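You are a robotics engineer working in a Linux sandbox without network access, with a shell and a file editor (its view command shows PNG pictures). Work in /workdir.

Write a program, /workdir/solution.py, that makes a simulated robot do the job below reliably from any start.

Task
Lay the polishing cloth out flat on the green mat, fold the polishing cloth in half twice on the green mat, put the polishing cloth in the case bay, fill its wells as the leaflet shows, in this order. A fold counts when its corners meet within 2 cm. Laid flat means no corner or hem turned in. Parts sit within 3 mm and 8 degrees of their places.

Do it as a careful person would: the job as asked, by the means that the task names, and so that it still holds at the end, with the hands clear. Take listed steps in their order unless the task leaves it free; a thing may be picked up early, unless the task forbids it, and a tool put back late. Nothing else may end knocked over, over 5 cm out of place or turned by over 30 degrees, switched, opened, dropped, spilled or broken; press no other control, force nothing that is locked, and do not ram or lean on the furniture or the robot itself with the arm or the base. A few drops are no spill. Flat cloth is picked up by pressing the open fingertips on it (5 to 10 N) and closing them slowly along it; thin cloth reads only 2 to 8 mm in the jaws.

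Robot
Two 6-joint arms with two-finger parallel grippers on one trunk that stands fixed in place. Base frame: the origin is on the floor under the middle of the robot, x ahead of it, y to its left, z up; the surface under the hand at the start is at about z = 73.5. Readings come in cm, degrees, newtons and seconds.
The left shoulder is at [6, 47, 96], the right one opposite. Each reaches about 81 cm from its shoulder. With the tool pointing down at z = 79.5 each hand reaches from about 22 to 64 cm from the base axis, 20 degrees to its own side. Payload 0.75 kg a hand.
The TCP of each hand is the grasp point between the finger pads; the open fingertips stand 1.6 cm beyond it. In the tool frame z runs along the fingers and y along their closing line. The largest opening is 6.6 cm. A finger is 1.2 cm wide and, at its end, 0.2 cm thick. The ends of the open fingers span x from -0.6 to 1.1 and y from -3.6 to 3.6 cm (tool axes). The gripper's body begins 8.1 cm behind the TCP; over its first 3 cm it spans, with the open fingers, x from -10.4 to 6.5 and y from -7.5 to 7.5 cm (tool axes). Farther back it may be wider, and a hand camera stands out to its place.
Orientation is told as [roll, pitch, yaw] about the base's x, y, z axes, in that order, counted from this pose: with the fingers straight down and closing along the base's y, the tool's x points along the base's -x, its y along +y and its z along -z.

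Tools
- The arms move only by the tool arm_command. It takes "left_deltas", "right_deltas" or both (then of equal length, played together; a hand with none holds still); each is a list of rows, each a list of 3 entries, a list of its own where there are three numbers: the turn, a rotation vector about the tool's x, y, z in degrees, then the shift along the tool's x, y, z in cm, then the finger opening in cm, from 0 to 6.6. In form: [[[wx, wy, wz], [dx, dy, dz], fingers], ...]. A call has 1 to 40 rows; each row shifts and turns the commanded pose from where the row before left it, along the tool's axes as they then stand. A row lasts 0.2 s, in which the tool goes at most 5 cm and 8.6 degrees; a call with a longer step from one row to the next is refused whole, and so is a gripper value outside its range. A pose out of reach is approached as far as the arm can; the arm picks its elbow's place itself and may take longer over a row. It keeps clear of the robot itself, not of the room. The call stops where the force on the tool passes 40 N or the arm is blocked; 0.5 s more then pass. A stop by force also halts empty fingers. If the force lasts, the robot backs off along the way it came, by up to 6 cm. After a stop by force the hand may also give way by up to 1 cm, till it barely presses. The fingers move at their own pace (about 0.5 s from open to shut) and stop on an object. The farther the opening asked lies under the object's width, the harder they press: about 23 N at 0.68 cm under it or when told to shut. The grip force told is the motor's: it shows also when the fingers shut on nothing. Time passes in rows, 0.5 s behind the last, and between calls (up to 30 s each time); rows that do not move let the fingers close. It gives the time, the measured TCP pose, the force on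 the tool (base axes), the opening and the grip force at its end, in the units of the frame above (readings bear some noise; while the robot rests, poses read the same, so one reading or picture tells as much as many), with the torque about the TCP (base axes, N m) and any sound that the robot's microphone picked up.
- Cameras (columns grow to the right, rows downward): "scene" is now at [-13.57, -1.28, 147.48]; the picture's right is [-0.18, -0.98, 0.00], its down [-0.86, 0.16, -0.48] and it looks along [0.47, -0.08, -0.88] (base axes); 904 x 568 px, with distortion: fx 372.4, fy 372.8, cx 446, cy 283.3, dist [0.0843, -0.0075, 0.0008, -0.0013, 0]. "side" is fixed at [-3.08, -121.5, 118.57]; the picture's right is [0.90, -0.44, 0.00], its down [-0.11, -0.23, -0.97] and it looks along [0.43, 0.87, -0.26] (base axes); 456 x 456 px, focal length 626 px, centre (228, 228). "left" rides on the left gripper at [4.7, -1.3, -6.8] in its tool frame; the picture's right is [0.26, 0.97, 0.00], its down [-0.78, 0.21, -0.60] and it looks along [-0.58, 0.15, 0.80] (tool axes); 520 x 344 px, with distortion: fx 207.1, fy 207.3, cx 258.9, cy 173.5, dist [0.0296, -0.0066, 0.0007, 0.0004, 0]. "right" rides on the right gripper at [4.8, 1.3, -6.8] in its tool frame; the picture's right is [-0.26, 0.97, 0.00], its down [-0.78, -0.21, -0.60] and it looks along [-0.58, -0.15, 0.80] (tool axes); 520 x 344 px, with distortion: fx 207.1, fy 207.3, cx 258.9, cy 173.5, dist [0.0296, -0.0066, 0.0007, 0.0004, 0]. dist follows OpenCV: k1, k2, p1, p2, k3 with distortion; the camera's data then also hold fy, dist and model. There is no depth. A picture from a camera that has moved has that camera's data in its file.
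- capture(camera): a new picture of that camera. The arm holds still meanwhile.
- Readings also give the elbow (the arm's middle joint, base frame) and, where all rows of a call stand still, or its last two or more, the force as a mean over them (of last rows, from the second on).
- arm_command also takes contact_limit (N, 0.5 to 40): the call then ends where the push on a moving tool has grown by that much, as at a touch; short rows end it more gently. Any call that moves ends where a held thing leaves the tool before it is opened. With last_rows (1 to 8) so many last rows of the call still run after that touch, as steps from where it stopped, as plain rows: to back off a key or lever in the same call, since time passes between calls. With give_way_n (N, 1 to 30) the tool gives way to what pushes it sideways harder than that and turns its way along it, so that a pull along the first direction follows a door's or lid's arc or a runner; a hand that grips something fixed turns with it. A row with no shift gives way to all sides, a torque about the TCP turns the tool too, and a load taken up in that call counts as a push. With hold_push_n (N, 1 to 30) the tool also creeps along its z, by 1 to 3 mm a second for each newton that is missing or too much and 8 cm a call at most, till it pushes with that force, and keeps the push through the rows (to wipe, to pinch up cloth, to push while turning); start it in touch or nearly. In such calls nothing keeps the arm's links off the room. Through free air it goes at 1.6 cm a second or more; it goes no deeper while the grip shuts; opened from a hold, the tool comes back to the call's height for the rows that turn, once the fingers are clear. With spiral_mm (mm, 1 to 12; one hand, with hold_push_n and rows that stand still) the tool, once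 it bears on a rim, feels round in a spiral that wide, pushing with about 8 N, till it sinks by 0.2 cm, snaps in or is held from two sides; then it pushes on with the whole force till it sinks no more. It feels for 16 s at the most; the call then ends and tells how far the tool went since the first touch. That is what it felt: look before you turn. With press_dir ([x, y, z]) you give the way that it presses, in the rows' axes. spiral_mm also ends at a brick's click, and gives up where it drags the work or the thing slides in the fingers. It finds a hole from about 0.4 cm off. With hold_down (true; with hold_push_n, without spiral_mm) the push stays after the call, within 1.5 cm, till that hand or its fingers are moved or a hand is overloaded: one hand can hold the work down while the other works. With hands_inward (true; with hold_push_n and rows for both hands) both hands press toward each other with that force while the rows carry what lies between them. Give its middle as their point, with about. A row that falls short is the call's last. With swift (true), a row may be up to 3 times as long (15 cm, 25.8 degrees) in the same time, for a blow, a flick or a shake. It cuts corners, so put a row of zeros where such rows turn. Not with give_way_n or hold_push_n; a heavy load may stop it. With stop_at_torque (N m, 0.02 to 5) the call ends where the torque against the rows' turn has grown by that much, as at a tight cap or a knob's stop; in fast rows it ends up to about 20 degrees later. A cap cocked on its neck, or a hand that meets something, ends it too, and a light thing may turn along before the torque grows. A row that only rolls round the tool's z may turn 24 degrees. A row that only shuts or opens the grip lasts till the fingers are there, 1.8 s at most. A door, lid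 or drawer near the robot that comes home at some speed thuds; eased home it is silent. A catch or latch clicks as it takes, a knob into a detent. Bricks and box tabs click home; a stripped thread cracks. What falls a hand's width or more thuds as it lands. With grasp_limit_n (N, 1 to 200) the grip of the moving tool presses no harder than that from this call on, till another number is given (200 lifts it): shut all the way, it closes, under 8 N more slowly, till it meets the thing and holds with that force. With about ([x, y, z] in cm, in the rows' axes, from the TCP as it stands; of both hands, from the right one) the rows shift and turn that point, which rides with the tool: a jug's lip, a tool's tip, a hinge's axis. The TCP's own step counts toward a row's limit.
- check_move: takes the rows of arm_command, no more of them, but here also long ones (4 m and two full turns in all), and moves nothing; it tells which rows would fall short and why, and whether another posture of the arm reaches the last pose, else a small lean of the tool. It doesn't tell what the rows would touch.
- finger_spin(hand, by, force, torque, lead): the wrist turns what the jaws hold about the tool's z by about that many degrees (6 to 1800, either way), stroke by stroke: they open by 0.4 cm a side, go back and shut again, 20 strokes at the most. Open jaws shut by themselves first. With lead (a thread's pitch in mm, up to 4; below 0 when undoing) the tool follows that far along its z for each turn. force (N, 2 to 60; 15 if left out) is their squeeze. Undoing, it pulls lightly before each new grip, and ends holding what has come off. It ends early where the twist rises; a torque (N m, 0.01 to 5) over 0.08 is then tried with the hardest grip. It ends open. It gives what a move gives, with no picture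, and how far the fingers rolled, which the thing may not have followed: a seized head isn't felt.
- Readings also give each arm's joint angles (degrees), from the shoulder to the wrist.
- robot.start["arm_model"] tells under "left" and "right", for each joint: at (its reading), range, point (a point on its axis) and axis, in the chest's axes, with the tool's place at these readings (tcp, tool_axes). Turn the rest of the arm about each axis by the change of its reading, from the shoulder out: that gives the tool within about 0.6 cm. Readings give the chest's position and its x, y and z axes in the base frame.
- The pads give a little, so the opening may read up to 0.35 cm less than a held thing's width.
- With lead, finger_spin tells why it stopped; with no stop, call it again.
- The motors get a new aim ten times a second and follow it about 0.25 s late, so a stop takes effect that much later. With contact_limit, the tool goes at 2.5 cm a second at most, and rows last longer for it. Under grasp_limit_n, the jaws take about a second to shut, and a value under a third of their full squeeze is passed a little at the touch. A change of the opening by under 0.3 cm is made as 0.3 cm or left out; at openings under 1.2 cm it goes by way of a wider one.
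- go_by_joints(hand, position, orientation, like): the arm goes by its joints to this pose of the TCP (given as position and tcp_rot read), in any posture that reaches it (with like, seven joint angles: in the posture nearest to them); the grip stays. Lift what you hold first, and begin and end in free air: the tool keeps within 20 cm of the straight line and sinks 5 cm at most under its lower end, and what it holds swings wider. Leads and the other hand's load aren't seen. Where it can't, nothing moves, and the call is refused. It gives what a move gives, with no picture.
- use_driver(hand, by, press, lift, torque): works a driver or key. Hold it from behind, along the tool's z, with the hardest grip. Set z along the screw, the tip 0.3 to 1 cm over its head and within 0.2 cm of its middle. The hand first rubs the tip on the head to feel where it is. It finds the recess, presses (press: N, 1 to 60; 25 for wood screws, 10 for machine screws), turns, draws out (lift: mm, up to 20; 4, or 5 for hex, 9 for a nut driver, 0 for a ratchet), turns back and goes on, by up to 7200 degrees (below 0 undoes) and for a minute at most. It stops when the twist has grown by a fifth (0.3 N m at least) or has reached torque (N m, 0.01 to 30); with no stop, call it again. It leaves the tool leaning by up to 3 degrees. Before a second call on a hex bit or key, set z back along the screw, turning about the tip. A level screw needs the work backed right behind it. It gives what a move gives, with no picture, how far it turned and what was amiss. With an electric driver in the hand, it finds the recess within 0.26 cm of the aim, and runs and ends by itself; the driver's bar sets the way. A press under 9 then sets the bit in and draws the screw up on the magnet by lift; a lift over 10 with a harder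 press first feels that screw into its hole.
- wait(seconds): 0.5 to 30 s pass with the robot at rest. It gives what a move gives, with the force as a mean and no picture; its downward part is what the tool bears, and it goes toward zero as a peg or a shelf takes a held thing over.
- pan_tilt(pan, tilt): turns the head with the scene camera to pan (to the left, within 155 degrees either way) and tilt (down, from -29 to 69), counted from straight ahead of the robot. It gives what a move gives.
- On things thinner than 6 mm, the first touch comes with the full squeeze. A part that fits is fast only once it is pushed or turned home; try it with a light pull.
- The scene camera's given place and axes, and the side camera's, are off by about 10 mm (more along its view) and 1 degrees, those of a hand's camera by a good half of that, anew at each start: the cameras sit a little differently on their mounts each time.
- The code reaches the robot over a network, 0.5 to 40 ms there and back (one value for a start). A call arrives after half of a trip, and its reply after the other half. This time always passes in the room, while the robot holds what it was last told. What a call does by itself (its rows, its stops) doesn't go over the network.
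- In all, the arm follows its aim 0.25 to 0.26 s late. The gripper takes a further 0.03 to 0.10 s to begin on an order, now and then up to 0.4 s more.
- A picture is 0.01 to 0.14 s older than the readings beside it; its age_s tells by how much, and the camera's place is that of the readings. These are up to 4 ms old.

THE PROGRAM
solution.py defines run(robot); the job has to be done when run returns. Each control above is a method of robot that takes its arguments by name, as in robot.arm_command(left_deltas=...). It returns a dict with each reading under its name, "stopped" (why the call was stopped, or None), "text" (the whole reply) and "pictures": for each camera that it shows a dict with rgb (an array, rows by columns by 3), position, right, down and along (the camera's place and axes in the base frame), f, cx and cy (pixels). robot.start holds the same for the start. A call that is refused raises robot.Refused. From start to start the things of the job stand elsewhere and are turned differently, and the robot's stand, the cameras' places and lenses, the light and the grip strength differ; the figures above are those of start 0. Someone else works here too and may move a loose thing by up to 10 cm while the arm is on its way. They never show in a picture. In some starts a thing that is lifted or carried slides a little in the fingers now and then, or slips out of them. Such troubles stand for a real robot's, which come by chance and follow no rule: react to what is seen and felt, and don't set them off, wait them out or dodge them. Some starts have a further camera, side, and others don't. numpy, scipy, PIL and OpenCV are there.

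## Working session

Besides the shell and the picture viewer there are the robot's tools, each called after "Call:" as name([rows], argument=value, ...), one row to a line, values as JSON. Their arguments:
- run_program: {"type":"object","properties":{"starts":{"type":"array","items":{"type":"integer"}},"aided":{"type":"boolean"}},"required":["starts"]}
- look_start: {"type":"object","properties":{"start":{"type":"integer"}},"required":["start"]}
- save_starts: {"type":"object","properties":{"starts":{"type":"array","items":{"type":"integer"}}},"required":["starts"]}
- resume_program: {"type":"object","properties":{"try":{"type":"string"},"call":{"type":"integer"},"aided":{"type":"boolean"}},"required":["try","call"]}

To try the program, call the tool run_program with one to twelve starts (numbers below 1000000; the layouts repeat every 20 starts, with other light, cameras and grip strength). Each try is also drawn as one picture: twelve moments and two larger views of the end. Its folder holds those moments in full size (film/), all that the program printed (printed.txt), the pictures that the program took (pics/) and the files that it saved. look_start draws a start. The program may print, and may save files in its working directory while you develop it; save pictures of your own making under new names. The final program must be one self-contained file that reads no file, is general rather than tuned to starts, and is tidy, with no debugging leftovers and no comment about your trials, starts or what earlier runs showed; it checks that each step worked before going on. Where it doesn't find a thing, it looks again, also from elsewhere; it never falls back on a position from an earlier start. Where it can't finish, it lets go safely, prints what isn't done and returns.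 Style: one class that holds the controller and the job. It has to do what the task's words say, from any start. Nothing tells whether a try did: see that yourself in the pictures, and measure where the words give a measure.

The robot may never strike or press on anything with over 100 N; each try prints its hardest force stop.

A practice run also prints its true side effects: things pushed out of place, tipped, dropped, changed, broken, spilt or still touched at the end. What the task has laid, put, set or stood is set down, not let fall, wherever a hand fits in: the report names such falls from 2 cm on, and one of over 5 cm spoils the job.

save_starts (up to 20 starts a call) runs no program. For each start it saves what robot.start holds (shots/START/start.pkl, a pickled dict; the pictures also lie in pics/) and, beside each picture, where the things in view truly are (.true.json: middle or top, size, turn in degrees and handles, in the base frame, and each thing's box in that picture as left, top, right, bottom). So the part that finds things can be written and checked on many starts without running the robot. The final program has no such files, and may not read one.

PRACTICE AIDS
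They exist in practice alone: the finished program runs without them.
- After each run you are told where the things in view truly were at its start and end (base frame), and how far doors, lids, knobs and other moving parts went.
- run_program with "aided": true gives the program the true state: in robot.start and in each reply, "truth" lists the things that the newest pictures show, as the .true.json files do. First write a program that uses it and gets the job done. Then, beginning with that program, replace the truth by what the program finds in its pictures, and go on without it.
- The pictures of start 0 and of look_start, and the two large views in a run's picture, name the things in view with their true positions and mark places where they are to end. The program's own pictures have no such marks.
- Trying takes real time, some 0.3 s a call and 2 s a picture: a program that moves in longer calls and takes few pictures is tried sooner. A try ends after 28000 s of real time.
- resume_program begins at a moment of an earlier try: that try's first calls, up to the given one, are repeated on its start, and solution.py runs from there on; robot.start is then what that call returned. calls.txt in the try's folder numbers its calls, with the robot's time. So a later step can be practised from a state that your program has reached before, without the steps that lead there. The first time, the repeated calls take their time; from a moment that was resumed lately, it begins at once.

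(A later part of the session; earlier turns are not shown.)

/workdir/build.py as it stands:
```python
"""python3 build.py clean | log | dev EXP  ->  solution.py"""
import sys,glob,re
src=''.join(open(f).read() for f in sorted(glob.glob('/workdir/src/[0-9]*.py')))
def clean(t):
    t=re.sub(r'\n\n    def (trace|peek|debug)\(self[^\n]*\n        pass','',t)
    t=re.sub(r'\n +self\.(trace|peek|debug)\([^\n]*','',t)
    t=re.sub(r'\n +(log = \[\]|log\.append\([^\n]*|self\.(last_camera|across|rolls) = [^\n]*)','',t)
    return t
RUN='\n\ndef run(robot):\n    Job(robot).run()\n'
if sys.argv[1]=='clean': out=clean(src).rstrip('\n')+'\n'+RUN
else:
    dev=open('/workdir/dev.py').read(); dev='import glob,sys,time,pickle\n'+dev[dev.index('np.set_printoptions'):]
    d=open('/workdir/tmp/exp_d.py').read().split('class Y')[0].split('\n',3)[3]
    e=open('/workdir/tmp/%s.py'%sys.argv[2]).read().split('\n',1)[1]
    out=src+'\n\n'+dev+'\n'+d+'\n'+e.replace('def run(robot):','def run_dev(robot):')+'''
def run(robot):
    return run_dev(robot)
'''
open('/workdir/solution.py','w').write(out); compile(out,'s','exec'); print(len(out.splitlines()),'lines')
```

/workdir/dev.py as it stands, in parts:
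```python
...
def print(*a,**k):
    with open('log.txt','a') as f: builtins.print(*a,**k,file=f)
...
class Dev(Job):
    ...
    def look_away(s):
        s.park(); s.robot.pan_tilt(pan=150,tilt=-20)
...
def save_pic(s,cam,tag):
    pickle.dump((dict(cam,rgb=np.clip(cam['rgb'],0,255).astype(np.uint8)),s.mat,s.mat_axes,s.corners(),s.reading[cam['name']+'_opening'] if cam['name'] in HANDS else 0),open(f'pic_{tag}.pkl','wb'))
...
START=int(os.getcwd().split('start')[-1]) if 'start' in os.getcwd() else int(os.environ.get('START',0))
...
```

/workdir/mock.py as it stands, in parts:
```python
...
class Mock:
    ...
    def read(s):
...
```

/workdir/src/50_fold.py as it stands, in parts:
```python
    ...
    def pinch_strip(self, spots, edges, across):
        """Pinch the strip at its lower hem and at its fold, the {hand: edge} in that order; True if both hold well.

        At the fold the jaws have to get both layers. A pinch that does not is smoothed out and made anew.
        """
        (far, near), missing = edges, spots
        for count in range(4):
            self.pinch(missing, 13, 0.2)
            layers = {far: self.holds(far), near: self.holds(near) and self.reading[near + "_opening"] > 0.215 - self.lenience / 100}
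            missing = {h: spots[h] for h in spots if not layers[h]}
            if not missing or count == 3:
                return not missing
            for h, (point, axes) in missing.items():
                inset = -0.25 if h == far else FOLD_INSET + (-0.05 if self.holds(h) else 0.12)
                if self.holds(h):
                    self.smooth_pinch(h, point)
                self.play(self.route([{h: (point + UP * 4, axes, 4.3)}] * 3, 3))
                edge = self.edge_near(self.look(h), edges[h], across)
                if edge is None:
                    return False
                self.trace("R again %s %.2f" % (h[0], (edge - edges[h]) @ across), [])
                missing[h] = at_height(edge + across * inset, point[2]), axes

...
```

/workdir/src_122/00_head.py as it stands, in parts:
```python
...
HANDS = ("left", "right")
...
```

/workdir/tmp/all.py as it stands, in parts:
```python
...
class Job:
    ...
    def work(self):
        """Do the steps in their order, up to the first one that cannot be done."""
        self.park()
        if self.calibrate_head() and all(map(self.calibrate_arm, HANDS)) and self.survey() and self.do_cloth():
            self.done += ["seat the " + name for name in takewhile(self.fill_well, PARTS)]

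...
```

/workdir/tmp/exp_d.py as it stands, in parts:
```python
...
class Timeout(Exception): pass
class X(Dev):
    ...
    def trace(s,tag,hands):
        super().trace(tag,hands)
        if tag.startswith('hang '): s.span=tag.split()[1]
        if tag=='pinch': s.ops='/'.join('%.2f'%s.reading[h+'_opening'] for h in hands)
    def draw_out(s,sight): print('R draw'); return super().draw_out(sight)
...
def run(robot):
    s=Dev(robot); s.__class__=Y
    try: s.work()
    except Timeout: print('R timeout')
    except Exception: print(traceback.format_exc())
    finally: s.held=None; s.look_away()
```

View /workdir/tmp/m.png

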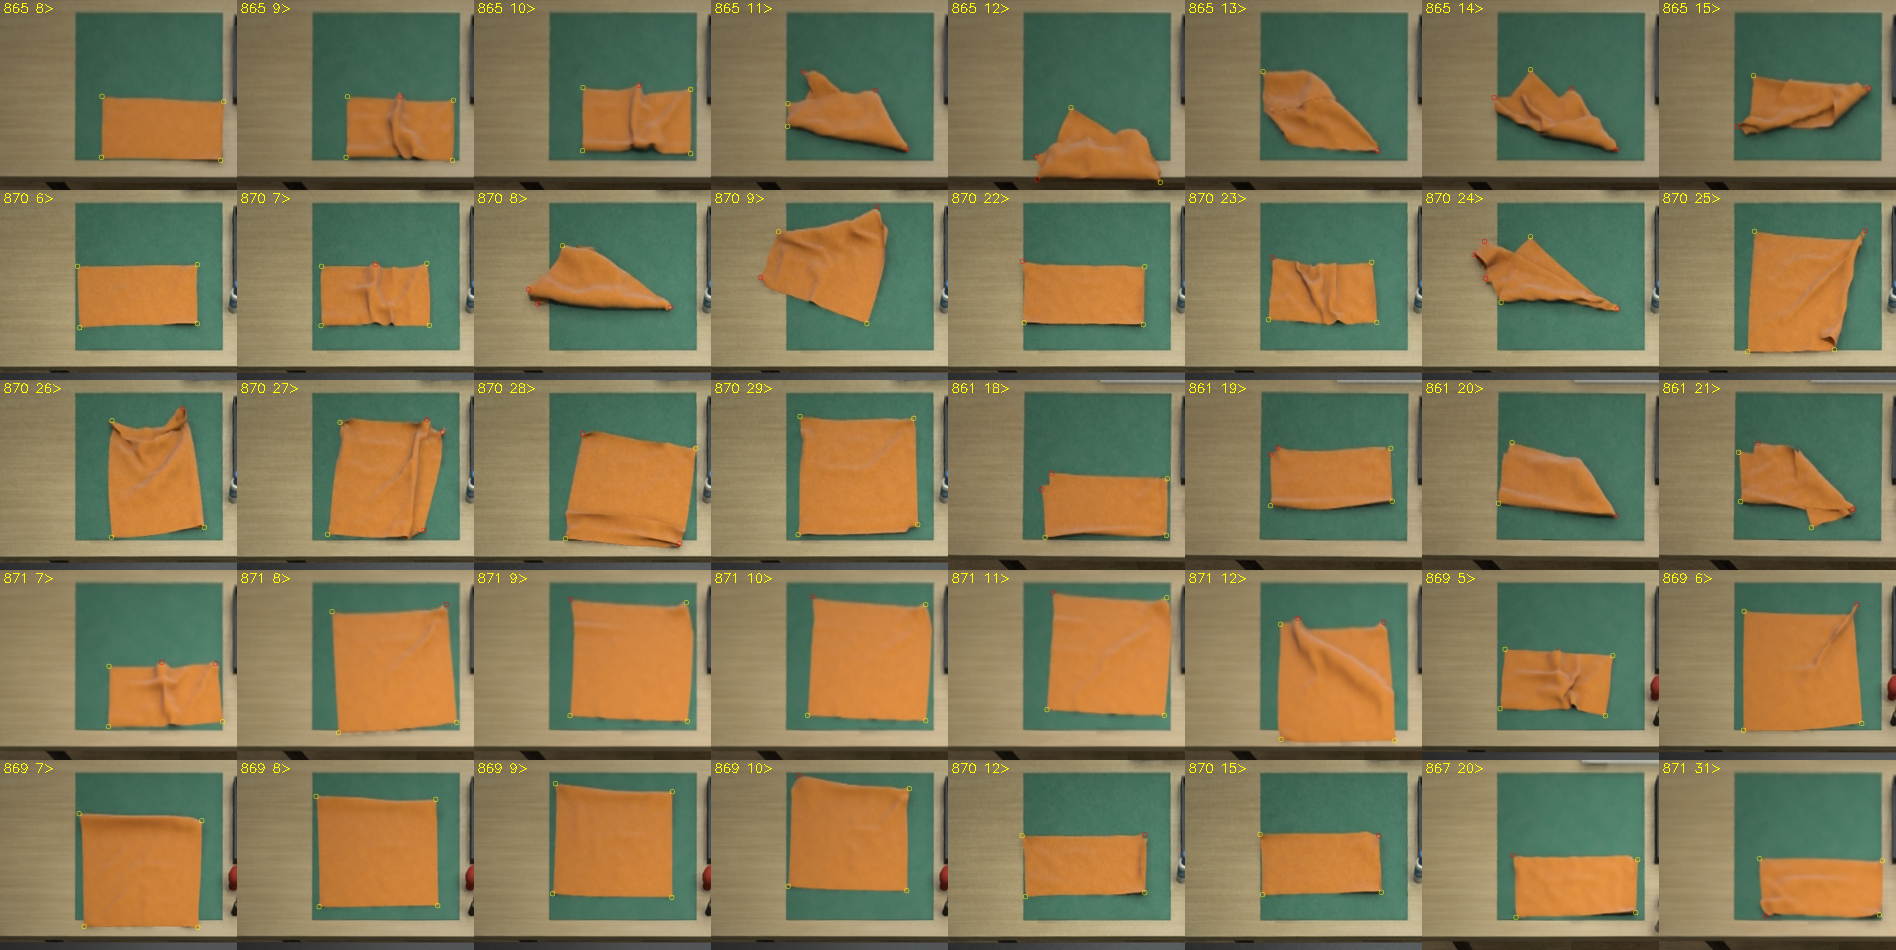

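```bash
cd /workdir && for x in "870 A-fail@338" "870 A-fail@1116" "865 A-fail@362" "865 A-fail@859" "867 A-fail@74"; do set -- $x; grep -a -B4 "$2" runs/123_start$1/log.txt | cut -c1-250; echo; done
sed -i 's/^INSET, TIP_INSET = 1.1, 0.65 .*/&\nFOLD_INSET = 0.63                   # how far from its fold the once folded cloth is pinched/' src/00_head.py
cat > tmp/exp_v.py <<'EOF'
exec(open('/workdir/tmp/exp_d.py').read().split('class Y')[0])
class Z(X):
    LIMIT=290
    def draw_back(s,sight): print('R back'); return super().draw_back(sight)
    def trace(s,tag,hands):
        if tag=='pinch' and getattr(s,'inF2',0): print('R q',*['%s%.2f'%(h[0],s.reading[h+'_opening']) for h in hands])
        super().trace(tag,hands)
    def fold_again(s,sight):
        s.inF2=1; r=super().fold_again(sight); s.inF2=0; return r
    def pinch_strip(s,spots,edges,across):
        far,near=edges; s.first=1
        if START%20 in (0,2,6,16,9): s.shift={near:across*0.45}
        elif START%20 in (4,): s.shift={near:-across*0.5}
        else: s.shift={}
        return super().pinch_strip(spots,edges,across)
    def pinch(s,spots,force,tol=0.6):
        if not getattr(s,'first',0): return super().pinch(spots,force,tol)
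        s.first=0; r=super().pinch({h:(p+s.shift.get(h,0),a) for h,(p,a) in spots.items()},force,tol)
        near=list(spots)[1]
        if s.reading[near+'_opening']>0.215 and (START%20 not in (10,14,15) or s.reading[near+'_opening']<0.245): s.reading=dict(s.reading,**{near+'_opening':0.2}); print('R forced')
        return r
    def smooth_pinch(s,h,point):
        super().smooth_pinch(h,point); s.trace('smoothed',HANDS)
    def edge_near(s,camera,point,inward):
        if getattr(s,'inF2',0): save_pic(s,camera,'e%04d'%s.robot.n)
        return super().edge_near(camera,point,inward)
    def corners_meet(s): super().corners_meet(); raise Timeout()
    def unfold(s,sight):
        if s.robot.clock>235: raise Timeout()
        return super().unfold(sight)
    def fill_well(s,name): raise Timeout()
def run(robot):
    s=Dev(robot); s.__class__=Z
    try: s.work()
    except Timeout: print('R timeout')
    except Exception: print(traceback.format_exc())
    finally: s.held=None; s.look_away()
EOF
python3 build.py dev exp_v && (time START=800 timeout 200 python3 mock.py 120_start809 3,4,5,5,3,4,5,4,4) 2>&1 | tail -8; grep -a "^R\|\] R" tmp/mock/log.txt | tail -22 | cut -c1-150
```

```text
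[262] down off [array([-0.02,  0.5 ,  0.78])] t=319.7 | r at [ 5.9 -9.2  0.8] lag [-0.1 -1.5 -3.2] yaw 7 lean 34 F [-2.5, 3.7, 18.9] op 5.26 gf 2.0
[265] pinch t=323.2 | r at [  5.7 -10.2   1.4] lag [0.2 0.5 1.2] yaw 6 lean 31 F [0.2, -0.2, -3.6] op 0.15 gf 33.1
  [278] STOP stopped in row 1 (right hand): the held thing left the tool; the commanded pose is now the measured one
[278] hang 33.0 way -1 t=337.6 | l at [-14.1  18.5  33. ] lag [0. 0. 0.] yaw 45 lean 26 F [0.8, 0.0, -0.4] op 0.04 gf 32.8 | r at [-14.1 -14.8  32.6] lag [0. 0. 0.] yaw -5 lean 25 F [3.4, 5.4, 2.9] op 0.0 gf 25.7
R A-fail@338/33.0

[888] miss [array([0.08, 0.08]), array([-0.24, -0.39])] t=1098.4
[888] down off [array([-0.08, -0.08,  0.02]), array([0.24, 0.39, 1.15])] t=1098.4 | l at [ 6.7 14.1  0. ] lag [ 0.  -0.2 -1. ] yaw 34 lean 1 F [-10.1, 5.1, 13.4] op 4.47 gf 0.0 | r at [ 7.3 -8.3  1.1] lag [-0.7 -1.6 -3.5] yaw 17 lean 35 F [2.0, 4.4, 
[891] pinch t=1102.0 | l at [ 6.4 14.2  1.7] lag [0.4 0.  0.9] yaw 34 lean 1 F [10.3, -4.4, -5.2] op 0.2 gf 33.4 | r at [ 6.7 -8.7  2. ] lag [0.4 0.  0.6] yaw 17 lean 31 F [-4.8, -6.9, -0.8] op 0.11 gf 33.1
[905] hang 29.3 way -1 t=1116.0 | l at [-15.2  16.1  33.1] lag [ 1.2  1.8 -0.1] yaw 43 lean 26 F [4.9, -19.8, 3.3] op 0.18 gf 32.9 | r at [-15.6 -13.5  32.8] lag [ 1.6 -1.5  0.2] yaw 6 lean 26 F [3.6, 19.3, 1.8] op 0.0 gf 31.3
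R A-fail@1116/29.3

R fold_again False 0.18/0.21 a396 [16.3 27.1]  @344 #9
R unfold-strip
[277] miss [array([-0.27,  0.12]), array([-0.27, -0.3 ])] t=355.8
[280] slid 3.5,12/3.6,14 1.8,11/2.5,12 0.8,9/1.5,10  t=358.9 | l at [-4.3  7.3  0.3] lag [ 0.3  1.4 -1.1] yaw -29 lean 1 F [-10.7, 1.9, 8.4] op 0.0 gf 23.5 | r at [ -4.9 -14.7   0.6] lag [ 1.9 -2.7 -2.2] yaw 48 lean 29 F [-11.3, -3.5, 9.8] op 0.0 gf 
R A-fail@362/-

[604] miss [array([ 0.22, -0.05]), array([0.01, 0.15])] t=834.4
[604] down off [array([-0.22,  0.05,  0.1 ]), array([-0.01, -0.15,  0.04])] t=834.4 | l at [2.6 8.8 0.1] lag [-0.1 -0.2 -1.4] yaw 23 lean 1 F [-23.4, 11.4, 17.5] op 4.44 gf 0.1 | r at [-15.9 -11.9   0. ] lag [-0.3  0.4 -0.9] yaw 70 lean 10 F [-11.3, 
[607] pinch t=837.7 | l at [2.5 8.7 1.4] lag [0.3 0.1 1.2] yaw 23 lean 1 F [16.2, -6.5, -5.1] op 0.03 gf 33.2 | r at [-16.  -12.7   0.4] lag [0.1 1.  2.2] yaw 70 lean 7 F [5.3, 8.2, -5.4] op 0.03 gf 32.4
[619] hang 29.3 way -1 t=851.8 | l at [-14.6  15.1  32.9] lag [0.6 1.9 0.1] yaw 44 lean 25 F [8.7, -10.4, 2.5] op 0.03 gf 32.8 | r at [-15.1 -14.4  31.5] lag [ 1.1 -1.4  1.5] yaw 136 lean 32 F [3.0, 11.9, -0.5] op 0.03 gf 32.7
R A-fail@859/29.3

[50] miss [array([ 0.09, -0.25]), array([ 0.02, -0.03])] t=63.0
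[50] down off [array([-0.09,  0.25,  0.22]), array([-0.02,  0.03,  0.06])] t=63.0 | l at [ 1.2 20.5  0. ] lag [ 0.1  0.2 -1.1] yaw 32 lean 1 F [-11.3, 8.1, 11.5] op 4.48 gf 0.1 | r at [-12.6   0.4   0.1] lag [-0.4  0.5 -0.8] yaw 79 lean 0 F [-9.1, -1
[53] pinch t=66.7 | l at [ 1.1 20.4  1.3] lag [ 0.3 -0.1  1.1] yaw 32 lean 1 F [11.1, -7.1, -5.8] op 0.04 gf 32.3 | r at [-12.9  -0.1   1. ] lag [0.4 0.5 1.6] yaw 79 lean 2 F [1.6, 3.0, -5.4] op 0.18 gf 32.3
[56] hang 24.8 way -1 t=73.9 | l at [-14.2  12.6  32.5] lag [0.2 0.  0.5] yaw 45 lean 24 F [6.0, -7.9, 1.8] op 0.0 gf 32.7 | r at [-14.  -12.4  32.2] lag [-0.  -0.2  0.8] yaw 135 lean 24 F [2.8, 3.5, -1.9] op 0.18 gf 32.2
R A-fail@74/24.8

2575 lines
301 calls; 85 lines
no traceback

real	0m9.546s
user	0m10.374s
sys	0m0.324s
R fold_once True 0.20/0.20 a442 [15.1 30.3]  @31 #1
[55] R bare 0.25 t=47
[71] R bare 0.25 t=62
[87] R bare 0.25 t=77
R q l0.20 r0.20
[111] R again r 0.04 t=99
R q r0.20
[133] R again r 0.04 t=120
R q r0.20
R fold_again False 0.20 a442 [15.1 30.3]  @146 #2
[180] R bare 0.25 t=162
[196] R bare 0.25 t=177
[212] R bare 0.25 t=192
R q l0.20 r0.20
[236] R again r 0.04 t=214
R q r0.20
[258] R again r -0.02 t=235
R q r0.20
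[280] R again r -0.02 t=256
R q r0.20
R fold_again False 0.20 a442 [15.1 30.3]  @274 #3
R timeout
```

Call:
run_program(starts=[880,882,884,886,896,869,870,894,895,871,898,899], aided=true)

```text
start 880: the program ran to its end; ended at 314 s after 202 calls; force stops 0; side effects: none; picture: runs/124_start880/film.png
truly, at the start (base frame, cm): polishing cloth middle [51.6, 38.3, 74.9], its own corners [[55.9, 45.3, 72.0], [48.5, 39.7, 73.6], [42.5, 30.1, 73.6], [62.6, 35.6, 73.6]], 27% lying open; green mat top [51.0, 6.0, 73.7], turned -90.0 degrees; case bay top [56.5, -25.0, 73.9], turned -90.0 degrees; lens spray middle [32.7, -27.9, 77.9], turned 76.0 degrees; dust blower middle [41.3, -27.2, 77.9], turned -83.0 degrees; swab tube middle [33.1, -17.2, 77.3], turned -169.0 degrees; dusting brush middle [42.0, -33.4, 77.1], turned -109.0 degrees; grease pot middle [41.3, -20.6, 75.3], turned 159.0 degrees; colour filter middle [36.6, -38.0, 75.1], turned -121.0 degrees; colour filter middle [49.2, -49.6, 75.1], turned 172.0 degrees; optics care case middle [56.5, -30.0, 74.7], turned -90.0 degrees; narrow copper plate middle [37.0, -49.5, 74.9], turned -90.0 degrees; wide copper plate middle [37.0, -54.5, 74.9], turned -90.0 degrees
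truly, at the end (base frame, cm): polishing cloth middle [53.2, 7.7, 74.2], its own corners [[36.0, 5.8, 73.8], [55.2, 28.0, 73.6], [47.1, 9.4, 74.5], [59.0, -9.1, 75.6]], 66% lying open; green mat top [51.0, 6.0, 73.7], turned -90.0 degrees; case bay top [56.5, -25.0, 73.9], turned -90.0 degrees; lens spray middle [32.7, -27.9, 77.9], turned 76.0 degrees; dust blower middle [41.3, -27.2, 77.9], turned -83.0 degrees; swab tube middle [33.1, -17.2, 77.3], turned -169.0 degrees; dusting brush middle [42.0, -33.4, 77.1], turned -109.0 degrees; grease pot middle [41.3, -20.6, 75.3], turned 159.0 degrees; colour filter middle [36.6, -38.0, 75.1], turned -121.0 degrees; colour filter middle [49.2, -49.6, 75.1], turned 172.0 degrees; narrow copper plate middle [37.0, -49.5, 74.9], turned -90.0 degrees; wide copper plate middle [37.0, -54.5, 74.9], turned -90.0 degrees; plate rest middle [37.0, -58.5, 74.1], turned 0.0 degrees; wide copper plate middle [37.0, -61.3, 74.9], turned -90.0 degrees; narrow copper plate middle [37.0, -66.7, 74.9], turned -90.0 degrees; lower cell frame middle [47.0, -60.0, 74.1], turned -90.0 degrees

start 882: the program ran to its end; ended at 281 s after 225 calls; force stops 0; side effects: none; picture: runs/124_start882/film.png
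truly, at the start (base frame, cm): polishing cloth middle [46.0, 44.3, 74.4], its own corners [[39.5, 51.6, 64.7], [42.0, 45.5, 73.6], [42.3, 31.7, 73.6], [52.9, 46.0, 73.8]], 24% lying open; green mat top [46.0, 11.0, 73.7], turned -90.0 degrees; case bay top [51.5, -20.0, 73.9], turned -90.0 degrees; lens spray middle [27.3, -31.8, 77.9], turned 96.0 degrees; dust blower middle [34.7, -25.2, 77.9], turned -6.0 degrees; swab tube middle [39.6, -44.9, 77.3], turned 174.0 degrees; dusting brush middle [33.4, -31.0, 77.1], turned 93.0 degrees; grease pot middle [27.3, -12.3, 75.3], turned -8.0 degrees; colour filter middle [34.8, -18.8, 75.1], turned -117.0 degrees; colour filter middle [34.9, -37.1, 75.1], turned 33.0 degrees; optics care case middle [51.5, -25.0, 74.7], turned -90.0 degrees; narrow copper plate middle [32.0, -44.5, 74.9], turned -90.0 degrees; wide copper plate middle [32.0, -49.5, 74.9], turned -90.0 degrees; plate rest middle [32.0, -53.5, 74.1], turned 0.0 degrees; leaflet middle [77.0, -18.2, 86.8], turned -90.0 degrees
truly, at the end (base frame, cm): polishing cloth middle [50.9, -21.6, 74.3], its own corners [[57.4, -13.6, 74.4], [57.2, -14.5, 74.2], [57.7, -14.4, 74.0], [56.8, -14.1, 75.4]], 26% lying open; green mat top [46.0, 11.0, 73.7], turned -90.0 degrees; case bay top [51.5, -20.0, 73.9], turned -90.0 degrees; lens spray middle [27.3, -31.8, 77.9], turned 96.0 degrees; dust blower middle [34.7, -25.2, 77.9], turned -6.0 degrees; swab tube middle [39.6, -44.9, 77.3], turned 174.0 degrees; dusting brush middle [33.4, -31.0, 77.1], turned 93.0 degrees; grease pot middle [27.3, -12.3, 75.3], turned -8.0 degrees; colour filter middle [34.8, -18.8, 75.1], turned -117.0 degrees; colour filter middle [34.9, -37.1, 75.1], turned 33.0 degrees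; wide copper plate middle [32.0, -49.5, 74.9], turned -90.0 degrees; narrow copper plate middle [32.0, -44.5, 74.9], turned -90.0 degrees; wide copper plate middle [32.0, -56.3, 74.9], turned -90.0 degrees; plate rest middle [32.0, -53.5, 74.1], turned 0.0 degrees; narrow copper plate middle [32.0, -61.7, 74.9], turned -90.0 degrees; lower cell frame middle [42.0, -55.0, 74.1], turned -90.0 degrees

start 884: the program ran to its end; ended at 269 s after 207 calls; force stops 1, the hardest at 40 N; side effects: none; picture: runs/124_start884/film.png
truly, at the start (base frame, cm): polishing cloth middle [50.1, 27.2, 75.3], its own corners [[50.8, 34.2, 73.6], [46.3, 26.8, 73.6], [49.2, 13.9, 73.8], [59.5, 32.4, 73.6]], 26% lying open; green mat top [51.0, 1.0, 73.7], turned -90.0 degrees; case bay top [56.5, -30.0, 73.9], turned -90.0 degrees; lens spray middle [31.9, -44.8, 77.9], turned -91.0 degrees; dust blower middle [39.4, -31.6, 77.9], turned 161.0 degrees; swab tube middle [41.1, -40.1, 77.3], turned 78.0 degrees; dusting brush middle [38.8, -25.9, 77.1], turned -176.0 degrees; grease pot middle [33.8, -20.1, 75.3], turned -129.0 degrees; colour filter middle [33.2, -39.1, 75.1], turned -27.0 degrees; colour filter middle [32.5, -31.4, 75.1], turned -113.0 degrees; optics care case middle [56.5, -35.0, 74.7], turned -90.0 degrees; narrow copper plate middle [37.0, -54.5, 74.9], turned -90.0 degrees; wide copper plate middle [37.0, -59.5, 74.9], turned -90.0 degrees; plate rest middle [37.0, -63.5, 74.1], turned 0.0 degrees; wide copper plate middle [37.0, -66.3, 74.9], turned -90.0 degrees; lower cell frame middle [47.0, -65.0, 74.1], turned -90.0 degrees
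truly, at the end (base frame, cm): polishing cloth middle [43.1, 8.8, 74.2], its own corners [[51.9, 15.5, 73.8], [49.1, 15.4, 73.8], [49.2, 14.6, 73.8], [51.4, 15.8, 74.1]], 29% lying open; green mat top [51.0, 1.0, 73.7], turned -90.0 degrees; case bay top [56.5, -30.0, 73.9], turned -90.0 degrees; lens spray middle [31.9, -44.8, 77.9], turned -91.0 degrees; dust blower middle [39.4, -31.6, 77.9], turned 161.0 degrees; swab tube middle [41.1, -40.1, 77.3], turned 78.0 degrees; dusting brush middle [38.8, -25.9, 77.1], turned -176.0 degrees; grease pot middle [33.8, -20.1, 75.3], turned -129.0 degrees; colour filter middle [33.2, -39.1, 75.1], turned -27.0 degrees; colour filter middle [32.5, -31.4, 75.1], turned -113.0 degrees; narrow copper plate middle [37.0, -54.5, 74.9], turned -90.0 degrees; wide copper plate middle [37.0, -59.5, 74.9], turned -90.0 degrees; plate rest middle [37.0, -63.5, 74.1], turned 0.0 degrees; wide copper plate middle [37.0, -66.3, 74.9], turned -90.0 degrees; narrow copper plate middle [37.0, -71.7, 74.9], turned -90.0 degrees; lower cell frame middle [47.0, -65.0, 74.1], turned -90.0 degrees

start 886: the program ran to its end; ended at 275 s after 224 calls; force stops 1, the hardest at 40 N; side effects: none; picture: runs/124_start886/film.png
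truly, at the start (base frame, cm): polishing cloth middle [48.9, 33.3, 75.1], its own corners [[54.1, 39.4, 74.1], [46.3, 36.4, 73.6], [38.2, 24.5, 73.8], [60.5, 33.7, 73.6]], 31% lying open; green mat top [46.0, 6.0, 73.7], turned -90.0 degrees; case bay top [51.5, -25.0, 73.9], turned -90.0 degrees; lens spray middle [27.2, -37.1, 77.9], turned 3.0 degrees; dust blower middle [35.7, -38.6, 77.9], turned -172.0 degrees; swab tube middle [27.4, -18.0, 77.3], turned 63.0 degrees; dusting brush middle [33.2, -16.8, 77.1], turned 59.0 degrees; grease pot middle [36.1, -29.6, 75.3], turned 61.0 degrees; colour filter middle [42.8, -48.6, 75.1], turned 167.0 degrees; colour filter middle [29.3, -22.8, 75.1], turned -178.0 degrees; optics care case middle [51.5, -30.0, 74.7], turned -90.0 degrees; narrow copper plate middle [32.0, -49.5, 74.9], turned -90.0 degrees; wide copper plate middle [32.0, -54.5, 74.9], turned -90.0 degrees
truly, at the end (base frame, cm): polishing cloth middle [33.8, 11.0, 74.8], its own corners [[29.9, 21.9, 74.8], [31.6, 20.8, 73.8], [41.2, 17.6, 74.2], [42.3, 16.0, 74.1]], 30% lying open; green mat top [46.0, 6.0, 73.7], turned -90.0 degrees; case bay top [51.5, -25.0, 73.9], turned -90.0 degrees; lens spray middle [27.2, -37.1, 77.9], turned 3.0 degrees; dust blower middle [35.7, -38.6, 77.9], turned -172.0 degrees; swab tube middle [27.4, -18.0, 77.3], turned 63.0 degrees; dusting brush middle [33.2, -16.8, 77.1], turned 59.0 degrees; grease pot middle [36.1, -29.6, 75.3], turned 61.0 degrees; colour filter middle [42.8, -48.6, 75.1], turned 167.0 degrees; colour filter middle [29.3, -22.8, 75.1], turned -178.0 degrees; narrow copper plate middle [32.0, -49.5, 74.9], turned -90.0 degrees; wide copper plate middle [32.0, -54.5, 74.9], turned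 -90.0 degrees; plate rest middle [32.0, -58.5, 74.1], turned 0.0 degrees; wide copper plate middle [32.0, -61.3, 74.9], turned -90.0 degrees; narrow copper plate middle [32.0, -66.7, 74.9], turned -90.0 degrees; lower cell frame middle [42.0, -60.0, 74.1], turned -90.0 degrees

start 896: the program ran to its end; ended at 275 s after 220 calls; force stops 0; side effects: none; picture: runs/124_start896/film.png
truly, at the start (base frame, cm): polishing cloth middle [53.9, 31.5, 75.1], its own corners [[58.1, 37.3, 74.4], [50.8, 34.1, 73.6], [44.5, 22.0, 73.8], [65.3, 31.5, 73.6]], 29% lying open; green mat top [51.0, 6.0, 73.7], turned -90.0 degrees; case bay top [56.5, -25.0, 73.9], turned -90.0 degrees; lens spray middle [40.6, -23.8, 77.9], turned 167.0 degrees; dust blower middle [41.1, -33.0, 77.9], turned -13.0 degrees; swab tube middle [41.8, -40.3, 77.3], turned -88.0 degrees; dusting brush middle [33.5, -26.9, 77.1], turned 90.0 degrees; grease pot middle [31.8, -33.6, 75.3], turned 25.0 degrees; colour filter middle [59.1, -48.8, 75.1], turned -75.0 degrees; colour filter middle [41.4, -15.6, 75.1], turned 53.0 degrees; optics care case middle [56.5, -30.0, 74.7], turned -90.0 degrees; narrow copper plate middle [37.0, -49.5, 74.9], turned -90.0 degrees; wide copper plate middle [37.0, -54.5, 74.9], turned -90.0 degrees
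truly, at the end (base frame, cm): polishing cloth middle [40.1, 7.0, 73.9], its own corners [[47.5, 21.6, 73.8], [47.2, -7.5, 73.8], [47.0, -7.0, 74.0], [45.8, 22.6, 73.9]], 50% lying open; green mat top [51.0, 6.0, 73.7], turned -90.0 degrees; case bay top [56.5, -25.0, 73.9], turned -90.0 degrees; lens spray middle [40.6, -23.8, 77.9], turned 167.0 degrees; dust blower middle [41.1, -33.0, 77.9], turned -13.0 degrees; swab tube middle [41.8, -40.3, 77.3], turned -88.0 degrees; dusting brush middle [33.5, -26.9, 77.1], turned 90.0 degrees; grease pot middle [31.8, -33.6, 75.3], turned 25.0 degrees; colour filter middle [59.1, -48.8, 75.1], turned -75.0 degrees; colour filter middle [41.4, -15.6, 75.1], turned 53.0 degrees; narrow copper plate middle [37.0, -49.5, 74.9], turned -90.0 degrees; wide copper plate middle [37.0, -54.5, 74.9], turned -90.0 degrees; plate rest middle [37.0, -58.5, 74.1], turned 0.0 degrees; wide copper plate middle [37.0, -61.3, 74.9], turned -90.0 degrees; narrow copper plate middle [37.0, -66.7, 74.9], turned -90.0 degrees; lower cell frame middle [47.0, -60.0, 74.1], turned -90.0 degrees

start 869: the program ran to its end; ended at 307 s after 230 calls; force stops 0; side effects: none; picture: runs/124_start869/film.png
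truly, at the start (base frame, cm): polishing cloth middle [46.9, 38.5, 74.6], its own corners [[44.4, 47.0, 64.6], [43.6, 41.1, 73.6], [36.6, 28.2, 73.6], [57.8, 37.0, 73.6]], 31% lying open; green mat top [46.0, 6.0, 73.7], turned -90.0 degrees; case bay top [51.5, -25.0, 73.9], turned -90.0 degrees; lens spray middle [29.2, -36.9, 77.9], turned -79.0 degrees; dust blower middle [36.0, -15.1, 77.9], turned 148.0 degrees; swab tube middle [37.0, -43.7, 77.3], turned -107.0 degrees; dusting brush middle [29.4, -15.5, 77.1], turned -39.0 degrees; grease pot middle [34.1, -27.8, 75.3], turned -68.0 degrees; colour filter middle [29.7, -42.1, 75.1], turned 100.0 degrees; colour filter middle [31.7, -21.4, 75.1], turned 43.0 degrees; optics care case middle [51.5, -30.0, 74.7], turned -90.0 degrees; narrow copper plate middle [32.0, -49.5, 74.9], turned -90.0 degrees; wide copper plate middle [32.0, -54.5, 74.9], turned -90.0 degrees
truly, at the end (base frame, cm): polishing cloth middle [51.4, -26.5, 74.3], its own corners [[57.8, -18.7, 74.4], [56.5, -20.6, 74.3], [58.1, -19.2, 74.0], [57.1, -18.7, 75.1]], 26% lying open; green mat top [46.0, 6.0, 73.7], turned -90.0 degrees; case bay top [51.5, -25.0, 73.9], turned -90.0 degrees; lens spray middle [29.2, -36.9, 77.9], turned -79.0 degrees; dust blower middle [36.0, -15.1, 77.9], turned 148.0 degrees; swab tube middle [37.0, -43.7, 77.3], turned -107.0 degrees; dusting brush middle [29.4, -15.5, 77.1], turned -39.0 degrees; grease pot middle [34.1, -27.8, 75.3], turned -68.0 degrees; colour filter middle [29.7, -42.1, 75.1], turned 100.0 degrees; colour filter middle [31.7, -21.4, 75.1], turned 43.0 degrees; narrow copper plate middle [32.0, -49.5, 74.9], turned -90.0 degrees; wide copper plate middle [32.0, -54.5, 74.9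], turned -90.0 degrees; plate rest middle [32.0, -58.5, 74.1], turned 0.0 degrees; wide copper plate middle [32.0, -61.3, 74.9], turned -90.0 degrees; narrow copper plate middle [32.0, -66.7, 74.9], turned -90.0 degrees; lower cell frame middle [42.0, -60.0, 74.1], turned -90.0 degrees

start 870: the program ran to its end; ended at 317 s after 236 calls; force stops 0; side effects: none; picture: runs/124_start870/film.png
truly, at the start (base frame, cm): polishing cloth middle [52.9, 33.4, 75.2], its own corners [[55.8, 40.5, 74.0], [49.8, 33.8, 73.6], [48.8, 22.7, 73.8], [61.7, 35.8, 73.6]], 23% lying open; green mat top [46.0, 11.0, 73.7], turned -90.0 degrees; case bay top [51.5, -20.0, 73.9], turned -90.0 degrees; lens spray middle [38.0, -10.2, 77.9], turned 1.0 degrees; dust blower middle [35.4, -16.2, 77.9], turned -95.0 degrees; swab tube middle [35.5, -36.8, 77.3], turned -8.0 degrees; dusting brush middle [28.3, -29.5, 77.1], turned -26.0 degrees; grease pot middle [29.6, -22.3, 75.3], turned -70.0 degrees; colour filter middle [34.3, -31.9, 75.1], turned 98.0 degrees; colour filter middle [28.8, -14.8, 75.1], turned 86.0 degrees; optics care case middle [51.5, -25.0, 74.7], turned -90.0 degrees; narrow copper plate middle [32.0, -44.5, 74.9], turned -90.0 degrees; wide copper plate middle [32.0, -49.5, 74.9], turned -90.0 degrees
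truly, at the end (base frame, cm): polishing cloth middle [40.3, 3.4, 75.7], its own corners [[34.6, -2.4, 73.8], [40.5, 2.1, 75.0], [43.6, 5.9, 74.0], [42.8, 8.8, 73.8]], 22% lying open; green mat top [46.0, 11.0, 73.7], turned -90.0 degrees; case bay top [51.5, -20.0, 73.9], turned -90.0 degrees; lens spray middle [38.0, -10.2, 77.9], turned 1.0 degrees; dust blower middle [35.4, -16.2, 77.9], turned -95.0 degrees; swab tube middle [35.5, -36.8, 77.3], turned -8.0 degrees; dusting brush middle [28.3, -29.5, 77.1], turned -26.0 degrees; grease pot middle [29.6, -22.3, 75.3], turned -70.0 degrees; colour filter middle [34.3, -31.9, 75.1], turned 98.0 degrees; colour filter middle [28.8, -14.8, 75.1], turned 86.0 degrees; wide copper plate middle [32.0, -49.5, 74.9], turned -90.0 degrees; narrow copper plate middle [32.0, -44.5, 74.9], turned -90.0 degrees; wide copper plate middle [32.0, -56.3, 74.9], turned -90.0 degrees; plate rest middle [32.0, -53.5, 74.1], turned 0.0 degrees; narrow copper plate middle [32.0, -61.7, 74.9], turned -90.0 degrees; lower cell frame middle [42.0, -55.0, 74.1], turned -90.0 degrees

start 894: the program ran to its end; ended at 308 s after 239 calls; force stops 0; side effects: none; picture: runs/124_start894/film.png
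truly, at the start (base frame, cm): polishing cloth middle [50.5, 41.1, 75.2], its own corners [[55.3, 47.3, 74.3], [47.7, 43.9, 73.6], [41.7, 31.7, 73.8], [60.2, 39.8, 73.6]], 26% lying open; green mat top [46.0, 16.0, 73.7], turned -90.0 degrees; case bay top [51.5, -15.0, 73.9], turned -90.0 degrees; lens spray middle [36.8, -15.5, 77.9], turned 145.0 degrees; dust blower middle [30.0, -13.3, 77.9], turned 38.0 degrees; swab tube middle [35.0, -6.5, 77.3], turned -136.0 degrees; dusting brush middle [35.0, -24.1, 77.1], turned -80.0 degrees; grease pot middle [29.6, -20.7, 75.3], turned 160.0 degrees; colour filter middle [29.1, -28.4, 75.1], turned -61.0 degrees; colour filter middle [36.7, -32.0, 75.1], turned 147.0 degrees; optics care case middle [51.5, -20.0, 74.7], turned -90.0 degrees; narrow copper plate middle [32.0, -39.5, 74.9], turned -90.0 degrees; wide copper plate middle [32.0, -44.5, 74.9], turned -90.0 degrees; plate rest middle [32.0, -48.5, 74.1], turned 0.0 degrees; lower cell frame middle [42.0, -50.0, 74.1], turned -90.0 degrees; wide copper plate middle [32.0, -51.3, 74.9], turned -90.0 degrees
truly, at the end (base frame, cm): polishing cloth middle [36.9, 10.0, 74.5], its own corners [[43.1, 18.0, 74.0], [43.8, 16.0, 74.0], [44.4, 15.7, 73.8], [42.7, 18.1, 74.3]], 25% lying open; green mat top [46.0, 16.0, 73.7], turned -90.0 degrees; case bay top [51.5, -15.0, 73.9], turned -90.0 degrees; lens spray middle [36.8, -15.5, 77.9], turned 145.0 degrees; dust blower middle [30.0, -13.3, 77.9], turned 38.0 degrees; swab tube middle [35.0, -6.5, 77.3], turned -136.0 degrees; dusting brush middle [35.0, -24.1, 77.1], turned -80.0 degrees; grease pot middle [29.6, -20.7, 75.3], turned 160.0 degrees; colour filter middle [29.1, -28.4, 75.1], turned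 -61.0 degrees; colour filter middle [36.7, -32.0, 75.1], turned 147.0 degrees; wide copper plate middle [32.0, -44.5, 74.9], turned -90.0 degrees; wide copper plate middle [32.0, -51.3, 74.9], turned -90.0 degrees; plate rest middle [32.0, -48.5, 74.1], turned 0.0 degrees; narrow copper plate middle [32.0, -39.5, 74.9], turned -90.0 degrees; narrow copper plate middle [32.0, -56.7, 74.9], turned -90.0 degrees; lower cell frame middle [42.0, -50.0, 74.1], turned -90.0 degrees

start 895: the program ran to its end; ended at 332 s after 262 calls; force stops 0; side effects: none; picture: runs/124_start895/film.png
truly, at the start (base frame, cm): polishing cloth middle [54.4, 39.2, 75.1], its own corners [[57.9, 45.9, 74.3], [50.6, 40.5, 73.6], [47.6, 28.7, 73.8], [65.3, 40.9, 73.6]], 27% lying open; green mat top [51.0, 11.0, 73.7], turned -90.0 degrees; case bay top [56.5, -20.0, 73.9], turned -90.0 degrees; lens spray middle [41.5, -31.5, 77.9], turned 147.0 degrees; dust blower middle [34.7, -10.4, 77.9], turned 165.0 degrees; swab tube middle [37.0, -36.6, 77.3], turned 117.0 degrees; dusting brush middle [35.9, -29.3, 77.1], turned -44.0 degrees; grease pot middle [40.2, -17.7, 75.3], turned 22.0 degrees; colour filter middle [45.0, -45.2, 75.1], turned 88.0 degrees; colour filter middle [31.7, -20.9, 75.1], turned -53.0 degrees; optics care case middle [56.5, -25.0, 74.7], turned -90.0 degrees; narrow copper plate middle [37.0, -44.5, 74.9], turned -90.0 degrees; wide copper plate middle [37.0, -49.5, 74.9], turned -90.0 degrees; plate rest middle [37.0, -53.5, 74.1], turned 0.0 degrees
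truly, at the end (base frame, cm): polishing cloth middle [41.0, 7.6, 74.4], its own corners [[48.4, 15.4, 73.9], [47.2, 14.9, 73.8], [45.4, 15.1, 73.9], [48.3, 14.1, 74.0]], 26% lying open; green mat top [51.0, 11.0, 73.7], turned -90.0 degrees; case bay top [56.5, -20.0, 73.9], turned -90.0 degrees; lens spray middle [41.5, -31.5, 77.9], turned 147.0 degrees; dust blower middle [34.7, -10.4, 77.9], turned 165.0 degrees; swab tube middle [37.0, -36.6, 77.3], turned 117.0 degrees; dusting brush middle [35.9, -29.3, 77.1], turned -44.0 degrees; grease pot middle [40.2, -17.7, 75.3], turned 22.0 degrees; colour filter middle [45.0, -45.2, 75.1], turned 88.0 degrees; colour filter middle [31.7, -20.9, 75.1], turned -53.0 degrees; narrow copper plate middle [37.0, -44.5, 74.9], turned -90.0 degrees; wide copper plate middle [37.0, -49.5, 74.9], turned -90.0 degrees; wide copper plate middle [37.0, -56.3, 74.9], turned -90.0 degrees; plate rest middle [37.0, -53.5, 74.1], turned 0.0 degrees; narrow copper plate middle [37.0, -61.7, 74.9], turned -90.0 degrees; lower cell frame middle [47.0, -55.0, 74.1], turned -90.0 degrees

start 871: the program ran to its end; ended at 380 s after 285 calls; force stops 2, the hardest at 40 N; side effects: none; picture: runs/124_start871/film.png
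truly, at the start (base frame, cm): polishing cloth middle [51.0, 36.2, 75.2], its own corners [[56.3, 41.8, 74.3], [47.6, 38.7, 73.6], [40.8, 27.7, 73.9], [62.0, 33.2, 73.6]], 28% lying open; green mat top [51.0, 11.0, 73.7], turned -90.0 degrees; case bay top [56.5, -20.0, 73.9], turned -90.0 degrees; lens spray middle [39.1, -21.0, 77.9], turned -94.0 degrees; dust blower middle [41.4, -31.5, 77.9], turned 17.0 degrees; swab tube middle [43.1, -42.2, 77.3], turned -54.0 degrees; dusting brush middle [41.6, -13.8, 77.1], turned -69.0 degrees; grease pot middle [49.8, -44.0, 75.3], turned 5.0 degrees; colour filter middle [32.0, -37.3, 75.1], turned -30.0 degrees; colour filter middle [35.0, -28.5, 75.1], turned -117.0 degrees; optics care case middle [56.5, -25.0, 74.7], turned -90.0 degrees; narrow copper plate middle [37.0, -44.5, 74.9], turned -90.0 degrees; wide copper plate middle [37.0, -49.5, 74.9], turned -90.0 degrees; plate rest middle [37.0, -53.5, 74.1], turned 0.0 degrees; lower cell frame middle [47.0, -55.0, 74.1], turned -90.0 degrees; wide copper plate middle [37.0, -56.3, 74.9], turned -90.0 degrees
truly, at the end (base frame, cm): polishing cloth middle [41.7, 12.3, 74.4], its own corners [[46.9, 20.4, 73.9], [40.3, 20.5, 73.8], [38.6, 22.1, 74.7], [45.5, 21.1, 74.0]], 28% lying open; green mat top [51.0, 11.0, 73.7], turned -90.0 degrees; case bay top [56.5, -20.0, 73.9], turned -90.0 degrees; lens spray middle [39.1, -21.0, 77.9], turned -94.0 degrees; dust blower middle [41.4, -31.5, 77.9], turned 17.0 degrees; swab tube middle [43.1, -42.2, 77.3], turned -54.0 degrees; dusting brush middle [41.6, -13.8, 77.1], turned -69.0 degrees; grease pot middle [49.8, -44.0, 75.3], turned 5.0 degrees; colour filter middle [32.0, -37.3, 75.1], turned -30.0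 degrees; colour filter middle [35.0, -28.5, 75.1], turned -117.0 degrees; wide copper plate middle [37.0, -49.5, 74.9], turned -90.0 degrees; narrow copper plate middle [37.0, -44.5, 74.9], turned -90.0 degrees; wide copper plate middle [37.0, -56.3, 74.9], turned -90.0 degrees; plate rest middle [37.0, -53.5, 74.1], turned 0.0 degrees; narrow copper plate middle [37.0, -61.7, 74.9], turned -90.0 degrees; lower cell frame middle [47.0, -55.0, 74.1], turned -90.0 degrees

start 898: the program ran to its end; ended at 303 s after 238 calls; force stops 0; side effects: none; picture: runs/124_start898/film.png
truly, at the start (base frame, cm): polishing cloth middle [54.7, 29.1, 75.2], its own corners [[58.4, 35.3, 74.8], [51.5, 30.9, 73.6], [46.8, 17.5, 73.8], [65.4, 31.6, 73.6]], 29% lying open; green mat top [51.0, 1.0, 73.7], turned -90.0 degrees; case bay top [56.5, -30.0, 73.9], turned -90.0 degrees; lens spray middle [42.5, -37.4, 77.9], turned -29.0 degrees; dust blower middle [39.7, -30.0, 77.9], turned 77.0 degrees; swab tube middle [30.9, -32.7, 77.3], turned 176.0 degrees; dusting brush middle [33.3, -27.3, 77.1], turned 138.0 degrees; grease pot middle [33.4, -38.2, 75.3], turned -158.0 degrees; colour filter middle [34.6, -45.6, 75.1], turned -137.0 degrees; colour filter middle [37.0, -22.0, 75.1], turned 104.0 degrees; optics care case middle [56.5, -35.0, 74.7], turned -90.0 degrees; narrow copper plate middle [37.0, -54.5, 74.9], turned -90.0 degrees; wide copper plate middle [37.0, -59.5, 74.9], turned -90.0 degrees
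truly, at the end (base frame, cm): polishing cloth middle [41.7, 7.9, 74.3], its own corners [[48.0, 16.3, 74.0], [47.5, 15.6, 73.9], [48.7, 14.0, 73.8], [48.1, 15.2, 74.4]], 26% lying open; green mat top [51.0, 1.0, 73.7], turned -90.0 degrees; case bay top [56.5, -30.0, 73.9], turned -90.0 degrees; lens spray middle [42.5, -37.4, 77.9], turned -29.0 degrees; dust blower middle [39.7, -30.0, 77.9], turned 77.0 degrees; swab tube middle [30.9, -32.7, 77.3], turned 176.0 degrees; dusting brush middle [33.3, -27.3, 77.1], turned 138.0 degrees; grease pot middle [33.4, -38.2, 75.3], turned -158.0 degrees; colour filter middle [34.6, -45.6, 75.1], turned -137.0 degrees; colour filter middle [37.0, -22.0, 75.1], turned 104.0 degrees; narrow copper plate middle [37.0, -54.5, 74.9], turned -90.0 degrees; wide copper plate middle [37.0, -59.5, 74.9], turned -90.0 degrees; plate rest middle [37.0, -63.5, 74.1], turned 0.0 degrees; wide copper plate middle [37.0, -66.3, 74.9], turned -90.0 degrees; narrow copper plate middle [37.0, -71.7, 74.9], turned -90.0 degrees; lower cell frame middle [47.0, -65.0, 74.1], turned -90.0 degrees

start 899: the program ran to its end; ended at 270 s after 210 calls; force stops 0; side effects: none; picture: runs/124_start899/film.png
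truly, at the start (base frame, cm): polishing cloth middle [54.1, 36.5, 74.0], its own corners [[49.8, 42.3, 64.3], [50.6, 35.7, 73.6], [52.3, 21.6, 73.6], [65.8, 40.3, 70.2]], 29% lying open; green mat top [51.0, 1.0, 73.7], turned -90.0 degrees; case bay top [56.5, -30.0, 73.9], turned -90.0 degrees; lens spray middle [33.3, -28.9, 77.9], turned -7.0 degrees; dust blower middle [39.4, -36.7, 77.9], turned -105.0 degrees; swab tube middle [30.3, -50.5, 77.3], turned -45.0 degrees; dusting brush middle [41.6, -29.7, 77.1], turned -76.0 degrees; grease pot middle [38.9, -44.8, 75.3], turned -172.0 degrees; colour filter middle [31.5, -34.8, 75.1], turned -80.0 degrees; colour filter middle [37.0, -22.0, 75.1], turned 81.0 degrees; optics care case middle [56.5, -35.0, 74.7], turned -90.0 degrees; narrow copper plate middle [37.0, -54.5, 74.9], turned -90.0 degrees
truly, at the end (base frame, cm): polishing cloth middle [40.8, 7.0, 74.7], its own corners [[48.1, 15.5, 73.8], [46.6, 14.7, 73.8], [43.8, 12.7, 74.4], [46.6, 14.8, 74.1]], 27% lying open; green mat top [51.0, 1.0, 73.7], turned -90.0 degrees; case bay top [56.5, -30.0, 73.9], turned -90.0 degrees; lens spray middle [33.3, -28.9, 77.9], turned -7.0 degrees; dust blower middle [39.4, -36.7, 77.9], turned -105.0 degrees; swab tube middle [30.3, -50.5, 77.3], turned -45.0 degrees; dusting brush middle [41.6, -29.7, 77.1], turned -76.0 degrees; grease pot middle [38.9, -44.8, 75.3], turned -172.0 degrees; colour filter middle [31.5, -34.8, 75.1], turned -80.0 degrees; colour filter middle [37.0, -22.0, 75.1], turned 81.0 degrees; narrow copper plate middle [37.0, -54.5, 74.9], turned -90.0 degrees; wide copper plate middle [37.0, -59.5, 74.9], turned -90.0 degrees; plate rest middle [37.0, -63.5, 74.1], turned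 0.0 degrees; wide copper plate middle [37.0, -66.3, 74.9], turned -90.0 degrees; narrow copper plate middle [37.0, -71.7, 74.9], turned -90.0 degrees; lower cell frame middle [47.0, -65.0, 74.1], turned -90.0 degrees
```

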